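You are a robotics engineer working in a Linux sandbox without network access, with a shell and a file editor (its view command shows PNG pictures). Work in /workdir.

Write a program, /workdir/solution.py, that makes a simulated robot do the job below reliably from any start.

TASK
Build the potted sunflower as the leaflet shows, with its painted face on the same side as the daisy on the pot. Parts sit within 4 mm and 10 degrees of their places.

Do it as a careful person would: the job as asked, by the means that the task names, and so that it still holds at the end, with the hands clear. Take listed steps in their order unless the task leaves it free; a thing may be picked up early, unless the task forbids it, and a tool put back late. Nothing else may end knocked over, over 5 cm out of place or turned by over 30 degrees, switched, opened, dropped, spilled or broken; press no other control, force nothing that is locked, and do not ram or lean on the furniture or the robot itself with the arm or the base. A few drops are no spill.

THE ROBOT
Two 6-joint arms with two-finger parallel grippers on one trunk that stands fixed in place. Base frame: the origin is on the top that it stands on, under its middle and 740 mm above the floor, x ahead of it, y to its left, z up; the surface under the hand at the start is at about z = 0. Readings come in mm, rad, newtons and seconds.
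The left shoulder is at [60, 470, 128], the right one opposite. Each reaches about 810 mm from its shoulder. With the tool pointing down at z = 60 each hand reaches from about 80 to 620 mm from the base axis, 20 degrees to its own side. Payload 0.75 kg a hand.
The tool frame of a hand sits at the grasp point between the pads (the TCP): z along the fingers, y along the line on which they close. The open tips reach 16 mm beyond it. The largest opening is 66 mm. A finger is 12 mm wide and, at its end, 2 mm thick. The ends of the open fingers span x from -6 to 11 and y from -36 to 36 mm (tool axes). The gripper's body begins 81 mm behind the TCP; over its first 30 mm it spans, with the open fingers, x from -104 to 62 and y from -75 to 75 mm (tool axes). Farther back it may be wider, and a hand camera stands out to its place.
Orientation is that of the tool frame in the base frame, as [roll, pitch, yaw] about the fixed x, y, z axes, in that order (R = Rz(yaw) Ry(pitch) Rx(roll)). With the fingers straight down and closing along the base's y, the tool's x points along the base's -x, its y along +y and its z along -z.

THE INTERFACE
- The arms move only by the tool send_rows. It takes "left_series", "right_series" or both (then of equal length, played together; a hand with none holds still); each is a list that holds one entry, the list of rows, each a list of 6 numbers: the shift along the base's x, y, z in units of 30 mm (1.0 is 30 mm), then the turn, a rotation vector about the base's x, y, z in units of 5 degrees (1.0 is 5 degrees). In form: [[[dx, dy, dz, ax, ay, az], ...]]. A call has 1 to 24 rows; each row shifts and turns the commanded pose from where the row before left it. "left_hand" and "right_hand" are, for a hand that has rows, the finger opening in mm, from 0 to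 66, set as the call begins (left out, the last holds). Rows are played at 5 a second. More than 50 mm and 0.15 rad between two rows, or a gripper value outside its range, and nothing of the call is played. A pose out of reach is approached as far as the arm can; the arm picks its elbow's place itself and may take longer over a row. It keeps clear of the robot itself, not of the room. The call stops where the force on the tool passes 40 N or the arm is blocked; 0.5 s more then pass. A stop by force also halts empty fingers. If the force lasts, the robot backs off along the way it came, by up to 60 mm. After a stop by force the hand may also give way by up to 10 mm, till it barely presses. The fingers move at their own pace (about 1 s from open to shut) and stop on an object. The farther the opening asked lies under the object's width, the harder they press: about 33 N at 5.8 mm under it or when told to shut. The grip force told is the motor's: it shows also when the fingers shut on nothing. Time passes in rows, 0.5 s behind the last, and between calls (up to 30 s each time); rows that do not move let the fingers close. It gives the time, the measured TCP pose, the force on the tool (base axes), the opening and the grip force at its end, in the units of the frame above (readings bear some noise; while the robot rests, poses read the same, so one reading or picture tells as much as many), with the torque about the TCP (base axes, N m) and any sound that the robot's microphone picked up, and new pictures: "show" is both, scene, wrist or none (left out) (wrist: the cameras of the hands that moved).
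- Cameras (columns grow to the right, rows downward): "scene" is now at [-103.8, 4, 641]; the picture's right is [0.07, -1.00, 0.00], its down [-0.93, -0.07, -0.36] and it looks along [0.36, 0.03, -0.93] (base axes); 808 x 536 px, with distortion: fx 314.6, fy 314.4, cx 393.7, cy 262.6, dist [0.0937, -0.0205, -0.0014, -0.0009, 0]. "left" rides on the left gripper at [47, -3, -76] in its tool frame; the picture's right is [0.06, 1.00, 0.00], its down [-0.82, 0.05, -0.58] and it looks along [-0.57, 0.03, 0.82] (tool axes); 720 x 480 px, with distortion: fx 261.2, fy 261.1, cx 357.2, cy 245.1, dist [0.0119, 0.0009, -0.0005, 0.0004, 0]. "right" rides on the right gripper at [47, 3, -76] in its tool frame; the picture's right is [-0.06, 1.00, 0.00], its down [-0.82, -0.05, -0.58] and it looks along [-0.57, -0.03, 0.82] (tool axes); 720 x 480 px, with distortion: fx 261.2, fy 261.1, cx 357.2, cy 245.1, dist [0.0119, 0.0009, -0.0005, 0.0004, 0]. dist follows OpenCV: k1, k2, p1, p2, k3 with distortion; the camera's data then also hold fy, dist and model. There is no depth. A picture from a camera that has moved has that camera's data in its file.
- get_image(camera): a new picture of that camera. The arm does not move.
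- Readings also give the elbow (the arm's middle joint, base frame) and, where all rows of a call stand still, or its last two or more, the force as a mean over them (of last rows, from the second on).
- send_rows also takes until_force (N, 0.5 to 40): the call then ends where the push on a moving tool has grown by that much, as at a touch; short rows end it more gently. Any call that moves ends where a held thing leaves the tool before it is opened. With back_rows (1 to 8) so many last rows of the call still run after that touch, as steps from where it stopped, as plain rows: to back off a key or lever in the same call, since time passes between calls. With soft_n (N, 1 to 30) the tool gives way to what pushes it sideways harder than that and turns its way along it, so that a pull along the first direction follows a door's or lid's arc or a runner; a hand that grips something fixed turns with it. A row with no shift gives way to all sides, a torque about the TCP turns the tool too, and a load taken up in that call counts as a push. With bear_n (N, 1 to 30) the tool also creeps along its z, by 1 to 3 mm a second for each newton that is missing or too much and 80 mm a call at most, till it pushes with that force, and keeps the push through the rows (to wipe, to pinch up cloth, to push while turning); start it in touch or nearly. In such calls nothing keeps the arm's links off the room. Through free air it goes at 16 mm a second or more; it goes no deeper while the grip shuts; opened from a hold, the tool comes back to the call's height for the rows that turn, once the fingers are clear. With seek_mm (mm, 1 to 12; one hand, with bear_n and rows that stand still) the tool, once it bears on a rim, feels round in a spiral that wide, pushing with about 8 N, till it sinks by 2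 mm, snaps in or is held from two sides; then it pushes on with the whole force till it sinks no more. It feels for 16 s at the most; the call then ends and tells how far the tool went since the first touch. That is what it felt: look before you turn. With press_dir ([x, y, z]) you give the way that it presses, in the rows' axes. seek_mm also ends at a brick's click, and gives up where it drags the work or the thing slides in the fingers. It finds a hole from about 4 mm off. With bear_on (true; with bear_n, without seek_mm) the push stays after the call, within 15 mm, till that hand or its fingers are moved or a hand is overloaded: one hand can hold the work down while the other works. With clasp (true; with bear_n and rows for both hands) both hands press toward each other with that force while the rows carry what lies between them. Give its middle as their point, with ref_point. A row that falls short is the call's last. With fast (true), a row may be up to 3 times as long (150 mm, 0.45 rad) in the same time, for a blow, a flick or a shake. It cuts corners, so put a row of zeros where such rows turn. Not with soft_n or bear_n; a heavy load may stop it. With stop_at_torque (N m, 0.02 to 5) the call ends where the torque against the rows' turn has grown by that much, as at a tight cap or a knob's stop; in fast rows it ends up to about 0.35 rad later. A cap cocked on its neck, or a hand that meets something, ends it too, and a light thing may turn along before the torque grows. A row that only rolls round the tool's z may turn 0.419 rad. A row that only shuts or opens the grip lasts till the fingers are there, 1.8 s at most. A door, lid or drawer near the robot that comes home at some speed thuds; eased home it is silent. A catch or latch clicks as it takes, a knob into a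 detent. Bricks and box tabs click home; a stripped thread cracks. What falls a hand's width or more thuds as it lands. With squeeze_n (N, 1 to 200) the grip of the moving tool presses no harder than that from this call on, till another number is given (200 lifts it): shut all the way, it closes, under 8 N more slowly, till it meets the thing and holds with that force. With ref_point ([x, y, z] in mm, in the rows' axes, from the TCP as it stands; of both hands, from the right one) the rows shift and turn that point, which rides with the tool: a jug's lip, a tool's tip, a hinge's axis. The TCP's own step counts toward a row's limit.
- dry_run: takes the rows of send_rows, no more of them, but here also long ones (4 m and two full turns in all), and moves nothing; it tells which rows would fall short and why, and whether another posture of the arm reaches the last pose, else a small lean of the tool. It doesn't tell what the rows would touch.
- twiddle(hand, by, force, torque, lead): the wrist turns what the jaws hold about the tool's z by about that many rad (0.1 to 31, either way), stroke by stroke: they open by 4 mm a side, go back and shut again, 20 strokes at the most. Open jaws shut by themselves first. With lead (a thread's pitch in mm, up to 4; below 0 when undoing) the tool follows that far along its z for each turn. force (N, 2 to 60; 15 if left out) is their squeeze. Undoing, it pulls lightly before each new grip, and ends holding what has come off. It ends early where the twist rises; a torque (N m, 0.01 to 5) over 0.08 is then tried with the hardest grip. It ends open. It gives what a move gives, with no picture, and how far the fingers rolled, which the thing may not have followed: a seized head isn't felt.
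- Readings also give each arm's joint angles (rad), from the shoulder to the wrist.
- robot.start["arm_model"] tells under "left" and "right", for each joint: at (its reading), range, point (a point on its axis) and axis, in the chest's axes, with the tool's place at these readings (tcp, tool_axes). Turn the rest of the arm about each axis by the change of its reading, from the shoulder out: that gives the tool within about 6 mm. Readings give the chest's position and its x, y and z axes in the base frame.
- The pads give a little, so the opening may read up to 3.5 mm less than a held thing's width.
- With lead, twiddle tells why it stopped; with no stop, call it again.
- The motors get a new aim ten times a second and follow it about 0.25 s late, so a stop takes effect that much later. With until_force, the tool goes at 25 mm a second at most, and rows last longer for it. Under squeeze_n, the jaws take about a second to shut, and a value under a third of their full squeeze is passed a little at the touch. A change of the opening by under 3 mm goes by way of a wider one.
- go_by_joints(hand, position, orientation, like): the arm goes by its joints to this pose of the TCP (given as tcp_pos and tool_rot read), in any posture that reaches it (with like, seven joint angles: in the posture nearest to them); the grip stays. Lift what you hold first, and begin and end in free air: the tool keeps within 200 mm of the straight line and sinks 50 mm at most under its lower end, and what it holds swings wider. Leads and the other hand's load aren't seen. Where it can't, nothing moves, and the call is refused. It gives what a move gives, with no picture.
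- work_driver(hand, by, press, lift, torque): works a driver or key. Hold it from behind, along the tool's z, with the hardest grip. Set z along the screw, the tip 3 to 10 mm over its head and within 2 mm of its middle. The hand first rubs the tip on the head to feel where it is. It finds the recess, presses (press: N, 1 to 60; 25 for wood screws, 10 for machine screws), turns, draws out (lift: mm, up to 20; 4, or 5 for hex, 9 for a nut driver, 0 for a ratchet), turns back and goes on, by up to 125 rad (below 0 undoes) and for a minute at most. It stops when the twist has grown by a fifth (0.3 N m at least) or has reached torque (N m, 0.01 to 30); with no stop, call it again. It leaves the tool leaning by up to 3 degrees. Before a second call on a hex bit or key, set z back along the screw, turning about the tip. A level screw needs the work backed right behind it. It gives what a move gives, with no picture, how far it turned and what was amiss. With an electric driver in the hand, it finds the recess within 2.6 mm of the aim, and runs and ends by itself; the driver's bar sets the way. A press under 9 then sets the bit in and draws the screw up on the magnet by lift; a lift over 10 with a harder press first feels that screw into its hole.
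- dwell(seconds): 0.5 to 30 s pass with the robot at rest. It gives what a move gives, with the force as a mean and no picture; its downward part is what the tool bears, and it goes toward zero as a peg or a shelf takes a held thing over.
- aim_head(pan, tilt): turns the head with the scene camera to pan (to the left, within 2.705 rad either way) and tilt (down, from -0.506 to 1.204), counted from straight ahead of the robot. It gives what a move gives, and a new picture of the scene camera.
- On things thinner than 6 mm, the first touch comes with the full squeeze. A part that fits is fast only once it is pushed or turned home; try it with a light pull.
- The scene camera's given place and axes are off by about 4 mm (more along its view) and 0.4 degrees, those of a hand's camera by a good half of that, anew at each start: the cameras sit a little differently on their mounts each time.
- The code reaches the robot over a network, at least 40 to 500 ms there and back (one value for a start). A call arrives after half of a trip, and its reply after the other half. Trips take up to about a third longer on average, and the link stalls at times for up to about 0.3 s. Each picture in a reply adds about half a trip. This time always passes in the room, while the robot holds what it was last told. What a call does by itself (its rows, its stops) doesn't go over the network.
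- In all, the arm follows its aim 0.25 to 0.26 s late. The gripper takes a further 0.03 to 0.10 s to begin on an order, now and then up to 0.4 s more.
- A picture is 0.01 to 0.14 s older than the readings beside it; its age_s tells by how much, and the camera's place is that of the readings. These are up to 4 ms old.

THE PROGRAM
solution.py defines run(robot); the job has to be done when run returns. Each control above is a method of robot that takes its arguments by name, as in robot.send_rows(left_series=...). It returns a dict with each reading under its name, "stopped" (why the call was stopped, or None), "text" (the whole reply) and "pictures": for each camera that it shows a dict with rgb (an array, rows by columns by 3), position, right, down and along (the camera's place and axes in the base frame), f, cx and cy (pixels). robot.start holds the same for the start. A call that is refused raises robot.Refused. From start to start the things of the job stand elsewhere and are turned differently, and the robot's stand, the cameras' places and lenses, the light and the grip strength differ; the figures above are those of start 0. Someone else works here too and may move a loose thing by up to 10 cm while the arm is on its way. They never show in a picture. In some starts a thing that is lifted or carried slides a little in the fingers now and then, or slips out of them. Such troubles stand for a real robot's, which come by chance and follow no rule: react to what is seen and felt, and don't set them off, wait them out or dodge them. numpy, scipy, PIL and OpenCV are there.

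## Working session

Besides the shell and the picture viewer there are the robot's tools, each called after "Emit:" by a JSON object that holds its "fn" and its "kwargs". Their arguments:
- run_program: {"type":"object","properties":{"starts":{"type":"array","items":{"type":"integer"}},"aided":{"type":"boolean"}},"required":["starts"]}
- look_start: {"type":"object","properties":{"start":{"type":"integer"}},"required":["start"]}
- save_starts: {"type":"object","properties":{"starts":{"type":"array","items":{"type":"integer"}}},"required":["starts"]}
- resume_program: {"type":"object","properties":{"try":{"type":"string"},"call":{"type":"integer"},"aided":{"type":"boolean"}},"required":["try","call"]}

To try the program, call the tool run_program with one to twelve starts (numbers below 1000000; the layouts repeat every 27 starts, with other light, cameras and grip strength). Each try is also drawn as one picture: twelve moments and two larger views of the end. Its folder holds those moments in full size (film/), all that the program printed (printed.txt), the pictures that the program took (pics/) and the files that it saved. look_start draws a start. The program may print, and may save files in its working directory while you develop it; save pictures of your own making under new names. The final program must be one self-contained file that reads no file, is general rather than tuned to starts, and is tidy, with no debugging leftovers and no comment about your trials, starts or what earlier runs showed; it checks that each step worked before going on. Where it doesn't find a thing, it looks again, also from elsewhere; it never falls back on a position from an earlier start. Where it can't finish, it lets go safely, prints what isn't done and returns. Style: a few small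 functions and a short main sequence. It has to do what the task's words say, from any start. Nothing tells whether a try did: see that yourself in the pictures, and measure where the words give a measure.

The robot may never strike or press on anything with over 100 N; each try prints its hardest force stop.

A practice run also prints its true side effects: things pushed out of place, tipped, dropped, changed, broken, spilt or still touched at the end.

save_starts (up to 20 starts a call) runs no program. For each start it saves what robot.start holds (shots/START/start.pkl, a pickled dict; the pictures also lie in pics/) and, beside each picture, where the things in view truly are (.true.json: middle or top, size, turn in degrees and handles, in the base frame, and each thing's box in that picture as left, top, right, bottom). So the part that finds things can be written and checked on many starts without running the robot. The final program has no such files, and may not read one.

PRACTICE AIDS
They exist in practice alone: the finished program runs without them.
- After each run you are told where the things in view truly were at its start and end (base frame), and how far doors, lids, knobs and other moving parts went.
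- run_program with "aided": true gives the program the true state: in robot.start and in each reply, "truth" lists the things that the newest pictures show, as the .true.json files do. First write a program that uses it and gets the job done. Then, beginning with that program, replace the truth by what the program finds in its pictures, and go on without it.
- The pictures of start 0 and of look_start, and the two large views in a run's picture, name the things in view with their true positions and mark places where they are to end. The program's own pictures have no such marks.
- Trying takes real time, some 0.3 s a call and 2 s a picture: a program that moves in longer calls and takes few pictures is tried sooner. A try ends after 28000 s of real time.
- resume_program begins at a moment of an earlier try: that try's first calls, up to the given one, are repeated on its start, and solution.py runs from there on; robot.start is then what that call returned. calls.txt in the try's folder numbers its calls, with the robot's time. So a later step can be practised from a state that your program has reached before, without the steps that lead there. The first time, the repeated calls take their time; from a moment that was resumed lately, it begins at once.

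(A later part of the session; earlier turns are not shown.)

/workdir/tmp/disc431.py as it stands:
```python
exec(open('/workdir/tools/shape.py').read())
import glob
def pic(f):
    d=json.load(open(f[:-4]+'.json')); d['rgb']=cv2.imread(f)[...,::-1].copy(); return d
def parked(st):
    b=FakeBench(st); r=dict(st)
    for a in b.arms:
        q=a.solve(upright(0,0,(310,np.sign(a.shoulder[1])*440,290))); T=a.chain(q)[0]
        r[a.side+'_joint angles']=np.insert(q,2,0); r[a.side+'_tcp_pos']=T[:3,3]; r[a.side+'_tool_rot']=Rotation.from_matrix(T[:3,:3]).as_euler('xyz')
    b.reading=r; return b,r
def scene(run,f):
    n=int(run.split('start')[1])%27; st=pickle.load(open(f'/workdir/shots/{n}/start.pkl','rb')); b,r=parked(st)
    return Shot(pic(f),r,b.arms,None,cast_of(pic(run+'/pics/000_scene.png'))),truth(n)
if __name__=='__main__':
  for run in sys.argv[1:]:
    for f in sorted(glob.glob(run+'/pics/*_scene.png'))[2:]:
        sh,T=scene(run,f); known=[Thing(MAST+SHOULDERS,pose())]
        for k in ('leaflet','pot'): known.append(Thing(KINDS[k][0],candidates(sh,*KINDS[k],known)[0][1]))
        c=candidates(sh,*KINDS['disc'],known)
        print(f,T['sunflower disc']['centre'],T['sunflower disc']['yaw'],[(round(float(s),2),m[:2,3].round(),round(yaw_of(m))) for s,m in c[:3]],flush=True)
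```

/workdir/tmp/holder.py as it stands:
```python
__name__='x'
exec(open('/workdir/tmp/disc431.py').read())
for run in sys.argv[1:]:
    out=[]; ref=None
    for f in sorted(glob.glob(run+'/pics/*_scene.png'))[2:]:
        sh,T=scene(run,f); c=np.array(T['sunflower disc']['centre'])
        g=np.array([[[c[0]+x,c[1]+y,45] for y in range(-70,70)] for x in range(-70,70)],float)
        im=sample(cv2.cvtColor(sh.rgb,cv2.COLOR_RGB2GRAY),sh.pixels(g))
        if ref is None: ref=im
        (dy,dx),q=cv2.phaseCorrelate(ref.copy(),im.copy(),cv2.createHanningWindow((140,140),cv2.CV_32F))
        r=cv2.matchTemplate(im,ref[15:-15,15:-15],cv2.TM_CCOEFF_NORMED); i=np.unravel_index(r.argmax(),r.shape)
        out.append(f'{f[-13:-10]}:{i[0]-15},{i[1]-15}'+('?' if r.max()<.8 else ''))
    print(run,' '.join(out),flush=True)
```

Emit:
{"fn": "run_program", "kwargs": {"starts": [566,593,553,556,557,554,545,546,547,551,560,562]}}

```text
start 566: the program ran to its end; ended at 856 s after 470 calls; force stops 0; side effects: none; picture: runs/045_start566/film.png
truly, at the start (base frame, mm): daisy pot middle [180.0, 66.0, 36.0], turned -103.0 degrees; square stem middle [198.0, -115.0, 86.0], turned -90.0 degrees; leaf pair middle [25.0, -220.0, 16.0], turned 31.0 degrees; disc clip middle [156.0, -291.0, 21.0], turned 13.0 degrees; sunflower disc middle [123.0, 290.0, 70.0], turned -115.0 degrees; sunflower leaflet middle [383.0, 77.0, 133.0], turned -89.0 degrees; flower parts board middle [148.0, -170.0, 20.0], turned -90.0 degrees; sunflower disc holder middle [125.0, 289.0, 16.0], turned -115.0 degrees
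truly, at the end (base frame, mm): daisy pot middle [195.0, 154.0, 36.0], turned -98.0 degrees; square stem middle [195.0, 155.0, 112.0], turned -8.0 degrees; leaf pair middle [195.0, 155.0, 114.0], turned -100.0 degrees; disc clip middle [195.0, 155.0, 191.0], turned -98.0 degrees; sunflower disc middle [196.0, 156.0, 254.0], turned -99.0 degrees; sunflower disc holder middle [125.0, 290.0, 16.0], turned -115.0 degrees; brush box middle [270.0, -723.0, 10.0], turned 1.0 degrees; flower parts board middle [147.0, -172.0, 20.0], turned -90.0 degrees; sunflower leaflet middle [383.0, 77.0, 133.0], turned -89.0 degrees
the pot is not where it was seen
the sunflower is built

start 593: the program ran to its end; ended at 862 s after 460 calls; force stops 0; side effects: none; picture: runs/045_start593/film.png
truly, at the start (base frame, mm): daisy pot middle [180.0, 65.0, 36.0], turned -103.0 degrees; square stem middle [198.0, -115.0, 86.0], turned -90.0 degrees; leaf pair middle [25.0, -220.0, 16.0], turned 31.0 degrees; disc clip middle [156.0, -291.0, 21.0], turned 13.0 degrees; sunflower disc middle [123.0, 290.0, 70.0], turned -115.0 degrees; sunflower leaflet middle [383.0, 76.0, 133.0], turned -89.0 degrees; flower parts board middle [148.0, -170.0, 20.0], turned -90.0 degrees; sunflower disc holder middle [125.0, 289.0, 16.0], turned -115.0 degrees
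truly, at the end (base frame, mm): daisy pot middle [180.0, 65.0, 36.0], turned -103.0 degrees; square stem middle [180.0, 65.0, 112.0], turned -13.0 degrees; leaf pair middle [180.0, 66.0, 114.0], turned 78.0 degrees; disc clip middle [179.0, 66.0, 192.0], turned -104.0 degrees; sunflower disc middle [179.0, 66.0, 254.0], turned -104.0 degrees; sunflower disc holder middle [124.0, 290.0, 16.0], turned -115.0 degrees; brush box middle [270.0, -723.0, 10.0], turned 1.0 degrees; flower parts board middle [147.0, -172.0, 20.0], turned -90.0 degrees; sunflower leaflet middle [383.0, 76.0, 133.0], turned -89.0 degrees
stopped in row 12 (right hand): the held thing left the tool; the commanded pose is now the measured one
the sunflower is built

start 553: the program ran to its end; ended at 1010 s after 616 calls; force stops 0; side effects: none; picture: runs/045_start553/film.png
truly, at the start (base frame, mm): daisy pot middle [164.0, 26.0, 36.0], turned -76.0 degrees; square stem middle [194.0, -104.0, 86.0], turned -89.0 degrees; leaf pair middle [189.0, -248.0, 25.0], turned -176.0 degrees; disc clip middle [321.0, -349.0, 21.0], turned -101.0 degrees; sunflower disc middle [154.0, 258.0, 70.0], turned -122.0 degrees; sunflower leaflet middle [380.0, 133.0, 133.0], turned -92.0 degrees; flower parts board middle [145.0, -160.0, 20.0], turned -89.0 degrees; sunflower disc holder middle [156.0, 257.0, 16.0], turned -122.0 degrees
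truly, at the end (base frame, mm): daisy pot middle [167.0, 106.0, 36.0], turned -74.0 degrees; square stem middle [167.0, 106.0, 112.0], turned -164.0 degrees; leaf pair middle [166.0, 106.0, 114.0], turned 106.0 degrees; disc clip middle [167.0, 106.0, 192.0], turned -76.0 degrees; sunflower disc middle [168.0, 105.0, 254.0], turned -76.0 degrees; sunflower disc holder middle [155.0, 259.0, 16.0], turned -122.0 degrees; sunflower leaflet middle [380.0, 133.0, 133.0], turned -92.0 degrees; brush box middle [270.0, -723.0, 10.0], turned 1.0 degrees; flower parts board middle [143.0, -162.0, 20.0], turned -89.0 degrees
the pot is not where it was seen
the disc does not sit right
the sunflower is built

start 556: the program ran to its end; ended at 761 s after 459 calls; force stops 0; side effects: none; picture: runs/045_start556/film.png
truly, at the start (base frame, mm): daisy pot middle [169.0, 51.0, 36.0], turned -147.0 degrees; square stem middle [209.0, -120.0, 86.0], turned -89.0 degrees; leaf pair middle [24.0, -224.0, 16.0], turned -65.0 degrees; disc clip middle [183.0, -180.0, 30.0], turned 36.0 degrees; sunflower disc middle [164.0, 226.0, 70.0], turned -124.0 degrees; sunflower leaflet middle [384.0, 17.0, 133.0], turned -90.0 degrees; flower parts board middle [159.0, -175.0, 20.0], turned -89.0 degrees; sunflower disc holder middle [166.0, 225.0, 16.0], turned -124.0 degrees
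truly, at the end (base frame, mm): daisy pot middle [169.0, 51.0, 36.0], turned -147.0 degrees; square stem middle [169.0, 51.0, 112.0], turned -57.0 degrees; leaf pair middle [169.0, 52.0, 114.0], turned -147.0 degrees; disc clip middle [169.0, 51.0, 192.0], turned -146.0 degrees; sunflower disc middle [167.0, 51.0, 254.0], turned -146.0 degrees; sunflower disc holder middle [166.0, 226.0, 16.0], turned -123.0 degrees; brush box middle [270.0, -723.0, 10.0], turned 1.0 degrees; flower parts board middle [159.0, -177.0, 20.0], turned -89.0 degrees
the sunflower is built

start 557: the program ran to its end; ended at 789 s after 457 calls; force stops 0; side effects: none; picture: runs/045_start557/film.png
truly, at the start (base frame, mm): daisy pot middle [124.0, -6.0, 36.0], turned -85.0 degrees; square stem middle [130.0, -155.0, 86.0], turned -96.0 degrees; leaf pair middle [158.0, -345.0, 16.0], turned -14.0 degrees; disc clip middle [93.0, -205.0, 30.0], turned 55.0 degrees; sunflower disc middle [111.0, 247.0, 70.0], turned -111.0 degrees; flower parts board middle [75.0, -204.0, 20.0], turned -96.0 degrees; sunflower leaflet middle [326.0, 17.0, 133.0], turned -93.0 degrees
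truly, at the end (base frame, mm): daisy pot middle [124.0, -6.0, 36.0], turned -85.0 degrees; square stem middle [124.0, -6.0, 112.0], turned 5.0 degrees; leaf pair middle [124.0, -6.0, 114.0], turned -85.0 degrees; disc clip middle [125.0, -6.0, 192.0], turned 96.0 degrees; sunflower disc middle [124.0, -5.0, 254.0], turned -84.0 degrees; sunflower disc holder middle [117.0, 245.0, 16.0], turned -111.0 degrees; flower parts board middle [74.0, -206.0, 20.0], turned -96.0 degrees; brush box middle [220.0, -773.0, 10.0], turned 1.0 degrees
the sunflower is built

start 554: the program ran to its end; ended at 672 s after 398 calls; force stops 0; side effects: none; picture: runs/045_start554/film.png
truly, at the start (base frame, mm): daisy pot middle [163.0, 46.0, 36.0], turned -115.0 degrees; square stem middle [205.0, -105.0, 86.0], turned -93.0 degrees; leaf pair middle [103.0, -278.0, 16.0], turned 165.0 degrees; disc clip middle [178.0, -175.0, 30.0], turned 58.0 degrees; sunflower disc middle [190.0, 258.0, 70.0], turned -69.0 degrees; sunflower leaflet middle [390.0, 18.0, 133.0], turned -94.0 degrees; flower parts board middle [152.0, -158.0, 20.0], turned -93.0 degrees; sunflower disc holder middle [193.0, 259.0, 16.0], turned -69.0 degrees
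truly, at the end (base frame, mm): daisy pot middle [163.0, 46.0, 36.0], turned -115.0 degrees; square stem middle [163.0, 47.0, 112.0], turned -25.0 degrees; leaf pair middle [164.0, 47.0, 114.0], turned -114.0 degrees; disc clip middle [164.0, 47.0, 192.0], turned 64.0 degrees; sunflower disc middle [164.0, 48.0, 254.0], turned -116.0 degrees; sunflower disc holder middle [192.0, 259.0, 16.0], turned -69.0 degrees; brush box middle [270.0, -723.0, 10.0], turned 1.0 degrees; flower parts board middle [151.0, -161.0, 20.0], turned -93.0 degrees
the sunflower is built

start 545: the program ran to its end; ended at 750 s after 423 calls; force stops 0; side effects: none; picture: runs/045_start545/film.png
truly, at the start (base frame, mm): daisy pot middle [157.0, 64.0, 36.0], turned -22.0 degrees; square stem middle [210.0, -108.0, 86.0], turned -90.0 degrees; leaf pair middle [184.0, -67.0, 25.0], turned -179.0 degrees; disc clip middle [26.0, -204.0, 21.0], turned -74.0 degrees; sunflower disc middle [124.0, 256.0, 70.0], turned -59.0 degrees; sunflower leaflet middle [389.0, 84.0, 133.0], turned -94.0 degrees; flower parts board middle [159.0, -163.0, 20.0], turned -90.0 degrees; sunflower disc holder middle [126.0, 258.0, 16.0], turned -59.0 degrees
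truly, at the end (base frame, mm): daisy pot middle [157.0, 64.0, 36.0], turned -22.0 degrees; square stem middle [157.0, 64.0, 112.0], turned -23.0 degrees; leaf pair middle [157.0, 63.0, 114.0], turned -22.0 degrees; disc clip middle [157.0, 63.0, 192.0], turned 157.0 degrees; sunflower disc middle [157.0, 61.0, 254.0], turned -23.0 degrees; sunflower disc holder middle [126.0, 258.0, 16.0], turned -59.0 degrees; brush box middle [270.0, -723.0, 10.0], turned 1.0 degrees; sunflower leaflet middle [389.0, 84.0, 133.0], turned -94.0 degrees; flower parts board middle [159.0, -165.0, 20.0], turned -91.0 degrees
the sunflower is built

start 546: the program ran to its end; ended at 837 s after 439 calls; force stops 0; side effects: none; picture: runs/045_start546/film.png
truly, at the start (base frame, mm): daisy pot middle [163.0, 38.0, 36.0], turned 38.0 degrees; square stem middle [198.0, -115.0, 86.0], turned -90.0 degrees; leaf pair middle [128.0, -264.0, 25.0], turned 90.0 degrees; disc clip middle [0.0, -160.0, 21.0], turned 129.0 degrees; sunflower disc middle [175.0, 227.0, 70.0], turned -84.0 degrees; sunflower leaflet middle [385.0, 14.0, 133.0], turned -83.0 degrees; sunflower disc holder middle [177.0, 227.0, 16.0], turned -84.0 degrees; flower parts board middle [148.0, -170.0, 20.0], turned -90.0 degrees
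truly, at the end (base frame, mm): daisy pot middle [163.0, 38.0, 36.0], turned 38.0 degrees; square stem middle [163.0, 38.0, 112.0], turned 127.0 degrees; leaf pair middle [163.0, 38.0, 114.0], turned 35.0 degrees; disc clip middle [163.0, 38.0, 192.0], turned -143.0 degrees; sunflower disc middle [164.0, 39.0, 254.0], turned 36.0 degrees; sunflower disc holder middle [177.0, 228.0, 16.0], turned -83.0 degrees; brush box middle [270.0, -723.0, 10.0], turned 1.0 degrees; flower parts board middle [147.0, -173.0, 20.0], turned -90.0 degrees
the clip does not sit right
the sunflower is built

start 547: the program ran to its end; ended at 790 s after 418 calls; force stops 0; side effects: none; picture: runs/045_start547/film.png
truly, at the start (base frame, mm): daisy pot middle [180.0, 7.0, 36.0], turned 159.0 degrees; square stem middle [192.0, -164.0, 86.0], turned -90.0 degrees; leaf pair middle [125.0, -221.0, 25.0], turned -111.0 degrees; disc clip middle [100.0, -120.0, 30.0], turned 13.0 degrees; sunflower disc middle [194.0, 200.0, 70.0], turned -99.0 degrees; sunflower leaflet middle [379.0, 74.0, 133.0], turned -89.0 degrees; sunflower disc holder middle [196.0, 200.0, 16.0], turned -99.0 degrees; flower parts board middle [142.0, -219.0, 20.0], turned -90.0 degrees
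truly, at the end (base frame, mm): daisy pot middle [180.0, 7.0, 36.0], turned 159.0 degrees; square stem middle [180.0, 7.0, 112.0], turned -19.0 degrees; leaf pair middle [180.0, 7.0, 114.0], turned -16.0 degrees; disc clip middle [180.0, 7.0, 192.0], turned 161.0 degrees; sunflower disc middle [181.0, 7.0, 254.0], turned 160.0 degrees; sunflower disc holder middle [195.0, 200.0, 16.0], turned -99.0 degrees; flower parts board middle [140.0, -221.0, 20.0], turned -90.0 degrees; sunflower leaflet middle [379.0, 74.0, 133.0], turned -89.0 degrees; brush box middle [270.0, -773.0, 10.0], turned 1.0 degrees
the sunflower is built

start 551: the program ran to its end; ended at 739 s after 427 calls; force stops 0; side effects: none; picture: runs/045_start551/film.png
truly, at the start (base frame, mm): daisy pot middle [166.0, 50.0, 36.0], turned 23.0 degrees; square stem middle [197.0, -124.0, 86.0], turned -92.0 degrees; leaf pair middle [85.0, -144.0, 25.0], turned -19.0 degrees; disc clip middle [237.0, -191.0, 30.0], turned 94.0 degrees; sunflower disc middle [185.0, 272.0, 70.0], turned -73.0 degrees; sunflower leaflet middle [369.0, 3.0, 133.0], turned -89.0 degrees; flower parts board middle [145.0, -178.0, 20.0], turned -92.0 degrees; sunflower disc holder middle [187.0, 273.0, 16.0], turned -73.0 degrees
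truly, at the end (base frame, mm): daisy pot middle [166.0, 50.0, 36.0], turned 23.0 degrees; square stem middle [166.0, 50.0, 112.0], turned -156.0 degrees; leaf pair middle [166.0, 50.0, 114.0], turned -156.0 degrees; disc clip middle [166.0, 50.0, 192.0], turned -155.0 degrees; sunflower disc middle [166.0, 50.0, 254.0], turned 25.0 degrees; sunflower disc holder middle [186.0, 273.0, 16.0], turned -73.0 degrees; brush box middle [270.0, -723.0, 10.0], turned 1.0 degrees; flower parts board middle [144.0, -180.0, 20.0], turned -92.0 degrees
the sunflower is built

start 560: the program ran to its end; ended at 957 s after 483 calls; force stops 0; side effects: none; picture: runs/045_start560/film.png
truly, at the start (base frame, mm): daisy pot middle [145.0, 10.0, 36.0], turned -97.0 degrees; square stem middle [198.0, -115.0, 86.0], turned -90.0 degrees; leaf pair middle [86.0, -212.0, 25.0], turned 103.0 degrees; disc clip middle [169.0, -295.0, 21.0], turned 112.0 degrees; sunflower disc middle [208.0, 218.0, 70.0], turned -83.0 degrees; flower parts board middle [148.0, -170.0, 20.0], turned -90.0 degrees; sunflower disc holder middle [210.0, 218.0, 16.0], turned -83.0 degrees; sunflower leaflet middle [387.0, 58.0, 133.0], turned -92.0 degrees
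truly, at the end (base frame, mm): daisy pot middle [145.0, 10.0, 36.0], turned -97.0 degrees; square stem middle [145.0, 11.0, 112.0], turned -7.0 degrees; leaf pair middle [145.0, 10.0, 114.0], turned 84.0 degrees; disc clip middle [144.0, 11.0, 192.0], turned 81.0 degrees; sunflower disc middle [144.0, 11.0, 254.0], turned -99.0 degrees; sunflower disc holder middle [209.0, 219.0, 16.0], turned -83.0 degrees; brush box middle [270.0, -723.0, 10.0], turned 1.0 degrees; flower parts board middle [147.0, -172.0, 20.0], turned -90.0 degrees; sunflower leaflet middle [387.0, 58.0, 133.0], turned -92.0 degrees
the disc does not sit right
the sunflower is built

start 562: the program ran to its end; ended at 891 s after 548 calls; force stops 0; side effects: none; picture: runs/045_start562/film.png
truly, at the start (base frame, mm): daisy pot middle [127.0, 35.0, 36.0], turned -168.0 degrees; square stem middle [169.0, -114.0, 86.0], turned -80.0 degrees; leaf pair middle [109.0, -280.0, 25.0], turned -41.0 degrees; disc clip middle [295.0, -220.0, 21.0], turned 139.0 degrees; sunflower disc middle [192.0, 293.0, 70.0], turned -92.0 degrees; sunflower leaflet middle [386.0, 114.0, 133.0], turned -87.0 degrees; flower parts board middle [129.0, -177.0, 20.0], turned -80.0 degrees; sunflower disc holder middle [195.0, 293.0, 16.0], turned -92.0 degrees
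truly, at the end (base frame, mm): daisy pot middle [127.0, 35.0, 36.0], turned -168.0 degrees; square stem middle [127.0, 34.0, 112.0], turned 102.0 degrees; leaf pair middle [127.0, 35.0, 114.0], turned 12.0 degrees; disc clip middle [127.0, 35.0, 192.0], turned 8.0 degrees; sunflower disc middle [126.0, 35.0, 254.0], turned -172.0 degrees; sunflower disc holder middle [195.0, 293.0, 16.0], turned -93.0 degrees; sunflower leaflet middle [386.0, 114.0, 133.0], turned -87.0 degrees; brush box middle [270.0, -723.0, 10.0], turned 1.0 degrees; flower parts board middle [128.0, -180.0, 20.0], turned -80.0 degrees
the clip does not sit right
the disc does not sit right
the sunflower is built
```

```bash
cd /workdir; md5sum solution.py tmp/final_v23.py; ls runs | tail -15; ls runs/045_start593
```

```text
bdf13a57ba6ea0eae74b1fe6e9a06191  solution.py
bdf13a57ba6ea0eae74b1fe6e9a06191  tmp/final_v23.py
044_start507
044_start510
044_start512
045_start545
045_start546
045_start547
045_start551
045_start553
045_start554
045_start556
045_start557
045_start560
045_start562
045_start566
045_start593
calls.txt
film
film.png
pics
printed.txt
solution.py
```

View /workdir/runs/045_start593/film.png

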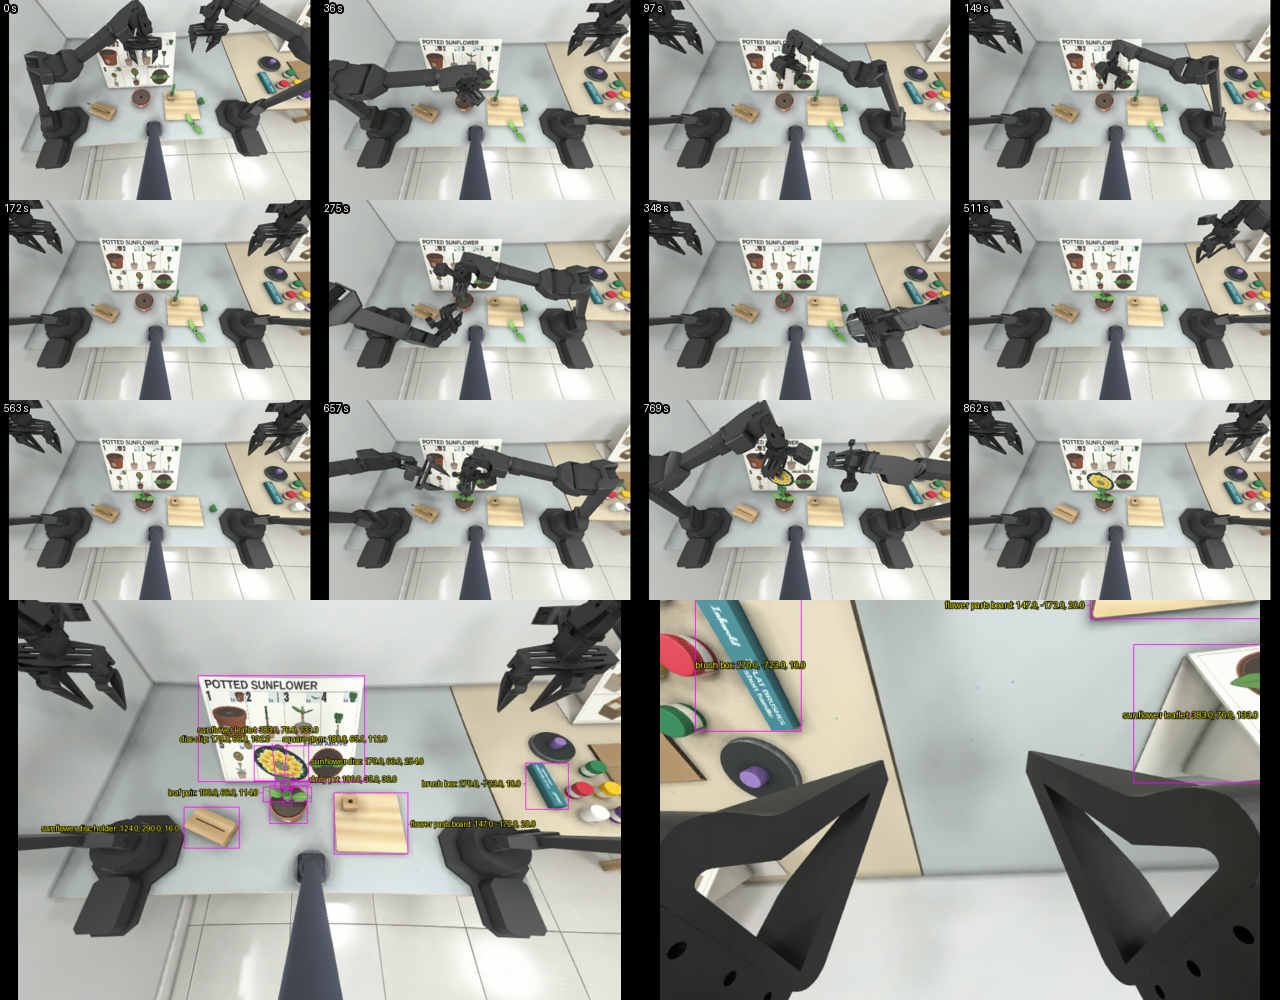

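```bash
cd /workdir; cat runs/045_start593/printed.txt | head -60; ls runs/045_start593/film; cat tools/mosaic.py
```

```text
stopped in row 12 (right hand): the held thing left the tool; the commanded pose is now the measured one
the sunflower is built
00_0s.png
01_36s.png
02_97s.png
03_149s.png
04_172s.png
05_275s.png
06_348s.png
07_511s.png
08_563s.png
09_657s.png
10_769s.png
11_862s.png
import sys,cv2,numpy as np
# mosaic.py out cols scale [crop x0,y0,x1,y1|-] files...
out,cols,sc,crop=sys.argv[1],int(sys.argv[2]),float(sys.argv[3]),sys.argv[4]
ims=[]
for f in sys.argv[5:]:
    im=cv2.imread(f)
    if crop!='-':
        x0,y0,x1,y1=map(int,crop.split(',')); im=im[y0:y1,x0:x1]
    im=cv2.resize(im,None,fx=sc,fy=sc,interpolation=cv2.INTER_CUBIC if sc>1 else cv2.INTER_AREA)
    if ims and im.shape!=ims[0].shape: im=cv2.resize(im,ims[0].shape[1::-1])
    p=f.split('/'); cv2.putText(im,(p[1][:14]+' ' if len(p)>2 else '')+p[-1][:-4],(4,14),0,0.45,(0,0,255),1); ims.append(im)
while len(ims)%cols: ims.append(np.zeros_like(ims[0]))
cv2.imwrite(out,np.vstack([np.hstack(ims[i:i+cols]) for i in range(0,len(ims),cols)]))
```

```bash
cd /workdir; python tools/mosaic.py tmp/m.png 4 1.0 200,60,600,400 $(for d in runs/045_start*; do ls $d/film/11_*; done); python tmp/holder.py runs/045_start*; for d in runs/045_start*; do echo == $d; cat $d/printed.txt; done
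```

```text
runs/045_start545 007:0,0 088:0,0 089:0,0 090:0,0 092:0,0 093:0,0 181:0,0 182:0,0 293:0,0 294:0,0 376:0,0 377:0,0
runs/045_start546 007:0,0 093:0,0 094:0,0 095:0,0 097:0,0 098:0,0 192:0,0 193:0,0 294:0,0 295:0,0 373:0,0 374:0,0 387:0,0 388:0,0
runs/045_start547 007:0,0 087:0,0 088:0,0 089:0,0 091:0,0 092:0,0 182:0,0 183:0,0 290:0,0 291:0,0 369:0,0 370:0,0
runs/045_start551 007:0,0 084:0,0 085:0,0 086:0,0 088:0,0 089:0,0 186:0,0 187:0,0 284:0,0 285:0,0 367:0,0 368:0,0
runs/045_start553 007:0,0 030:0,0? 037:0,0 109:0,0 110:0,0 111:0,0 113:0,0 114:0,0 212:0,0 213:0,0 313:0,0 314:0,0 415:0,0 416:0,0 516:5,8? 517:5,8?
runs/045_start554 007:0,0 085:0,0 086:0,0 087:0,0 089:0,0 090:0,0 180:0,0 181:0,0 272:0,0 273:0,0 358:0,0 359:0,0
runs/045_start556 007:0,0 087:0,0 088:0,0 089:0,0 091:0,0 092:0,0 195:0,0 196:0,0 300:0,0 301:0,0 386:0,0 387:0,0
runs/045_start557 007:0,0 093:0,0 094:0,0 095:0,0 097:0,0 098:0,0 196:0,0 197:0,0 303:0,0 304:0,0 383:0,0 384:0,0
runs/045_start560 007:0,0 090:0,0 091:0,0 092:0,0 094:0,0 095:0,0 184:0,0 185:0,0 280:0,0 281:0,0 363:0,0 364:0,0 452:0,1? 453:0,1?
runs/045_start562 007:0,0 088:0,0 089:0,0 090:0,0 092:0,0 093:0,0 182:0,0 183:0,0 284:0,0 285:0,0 368:0,0 369:0,0 382:0,0 383:0,0 463:2,1? 464:2,1?
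runs/045_start566 007:0,0 031:0,0 035:0,0 110:0,0 111:0,0 112:0,0 114:0,0 115:0,0 217:0,0 218:0,0 324:0,0 325:0,0 411:0,0 412:0,0
runs/045_start593 007:0,0 086:0,0 087:0,0 088:0,0 090:0,0 091:0,0 190:0,0 191:0,0 289:0,0 290:0,0 332:0,0 333:0,0 415:0,0 416:0,0
== runs/045_start545
the sunflower is built
== runs/045_start546
the clip does not sit right
the sunflower is built
== runs/045_start547
the sunflower is built
== runs/045_start551
the sunflower is built
== runs/045_start553
the pot is not where it was seen
the disc does not sit right
the sunflower is built
== runs/045_start554
the sunflower is built
== runs/045_start556
the sunflower is built
== runs/045_start557
the sunflower is built
== runs/045_start560
the disc does not sit right
the sunflower is built
== runs/045_start562
the clip does not sit right
the disc does not sit right
the sunflower is built
== runs/045_start566
the pot is not where it was seen
the sunflower is built
== runs/045_start593
stopped in row 12 (right hand): the held thing left the tool; the commanded pose is now the measured one
the sunflower is built
```

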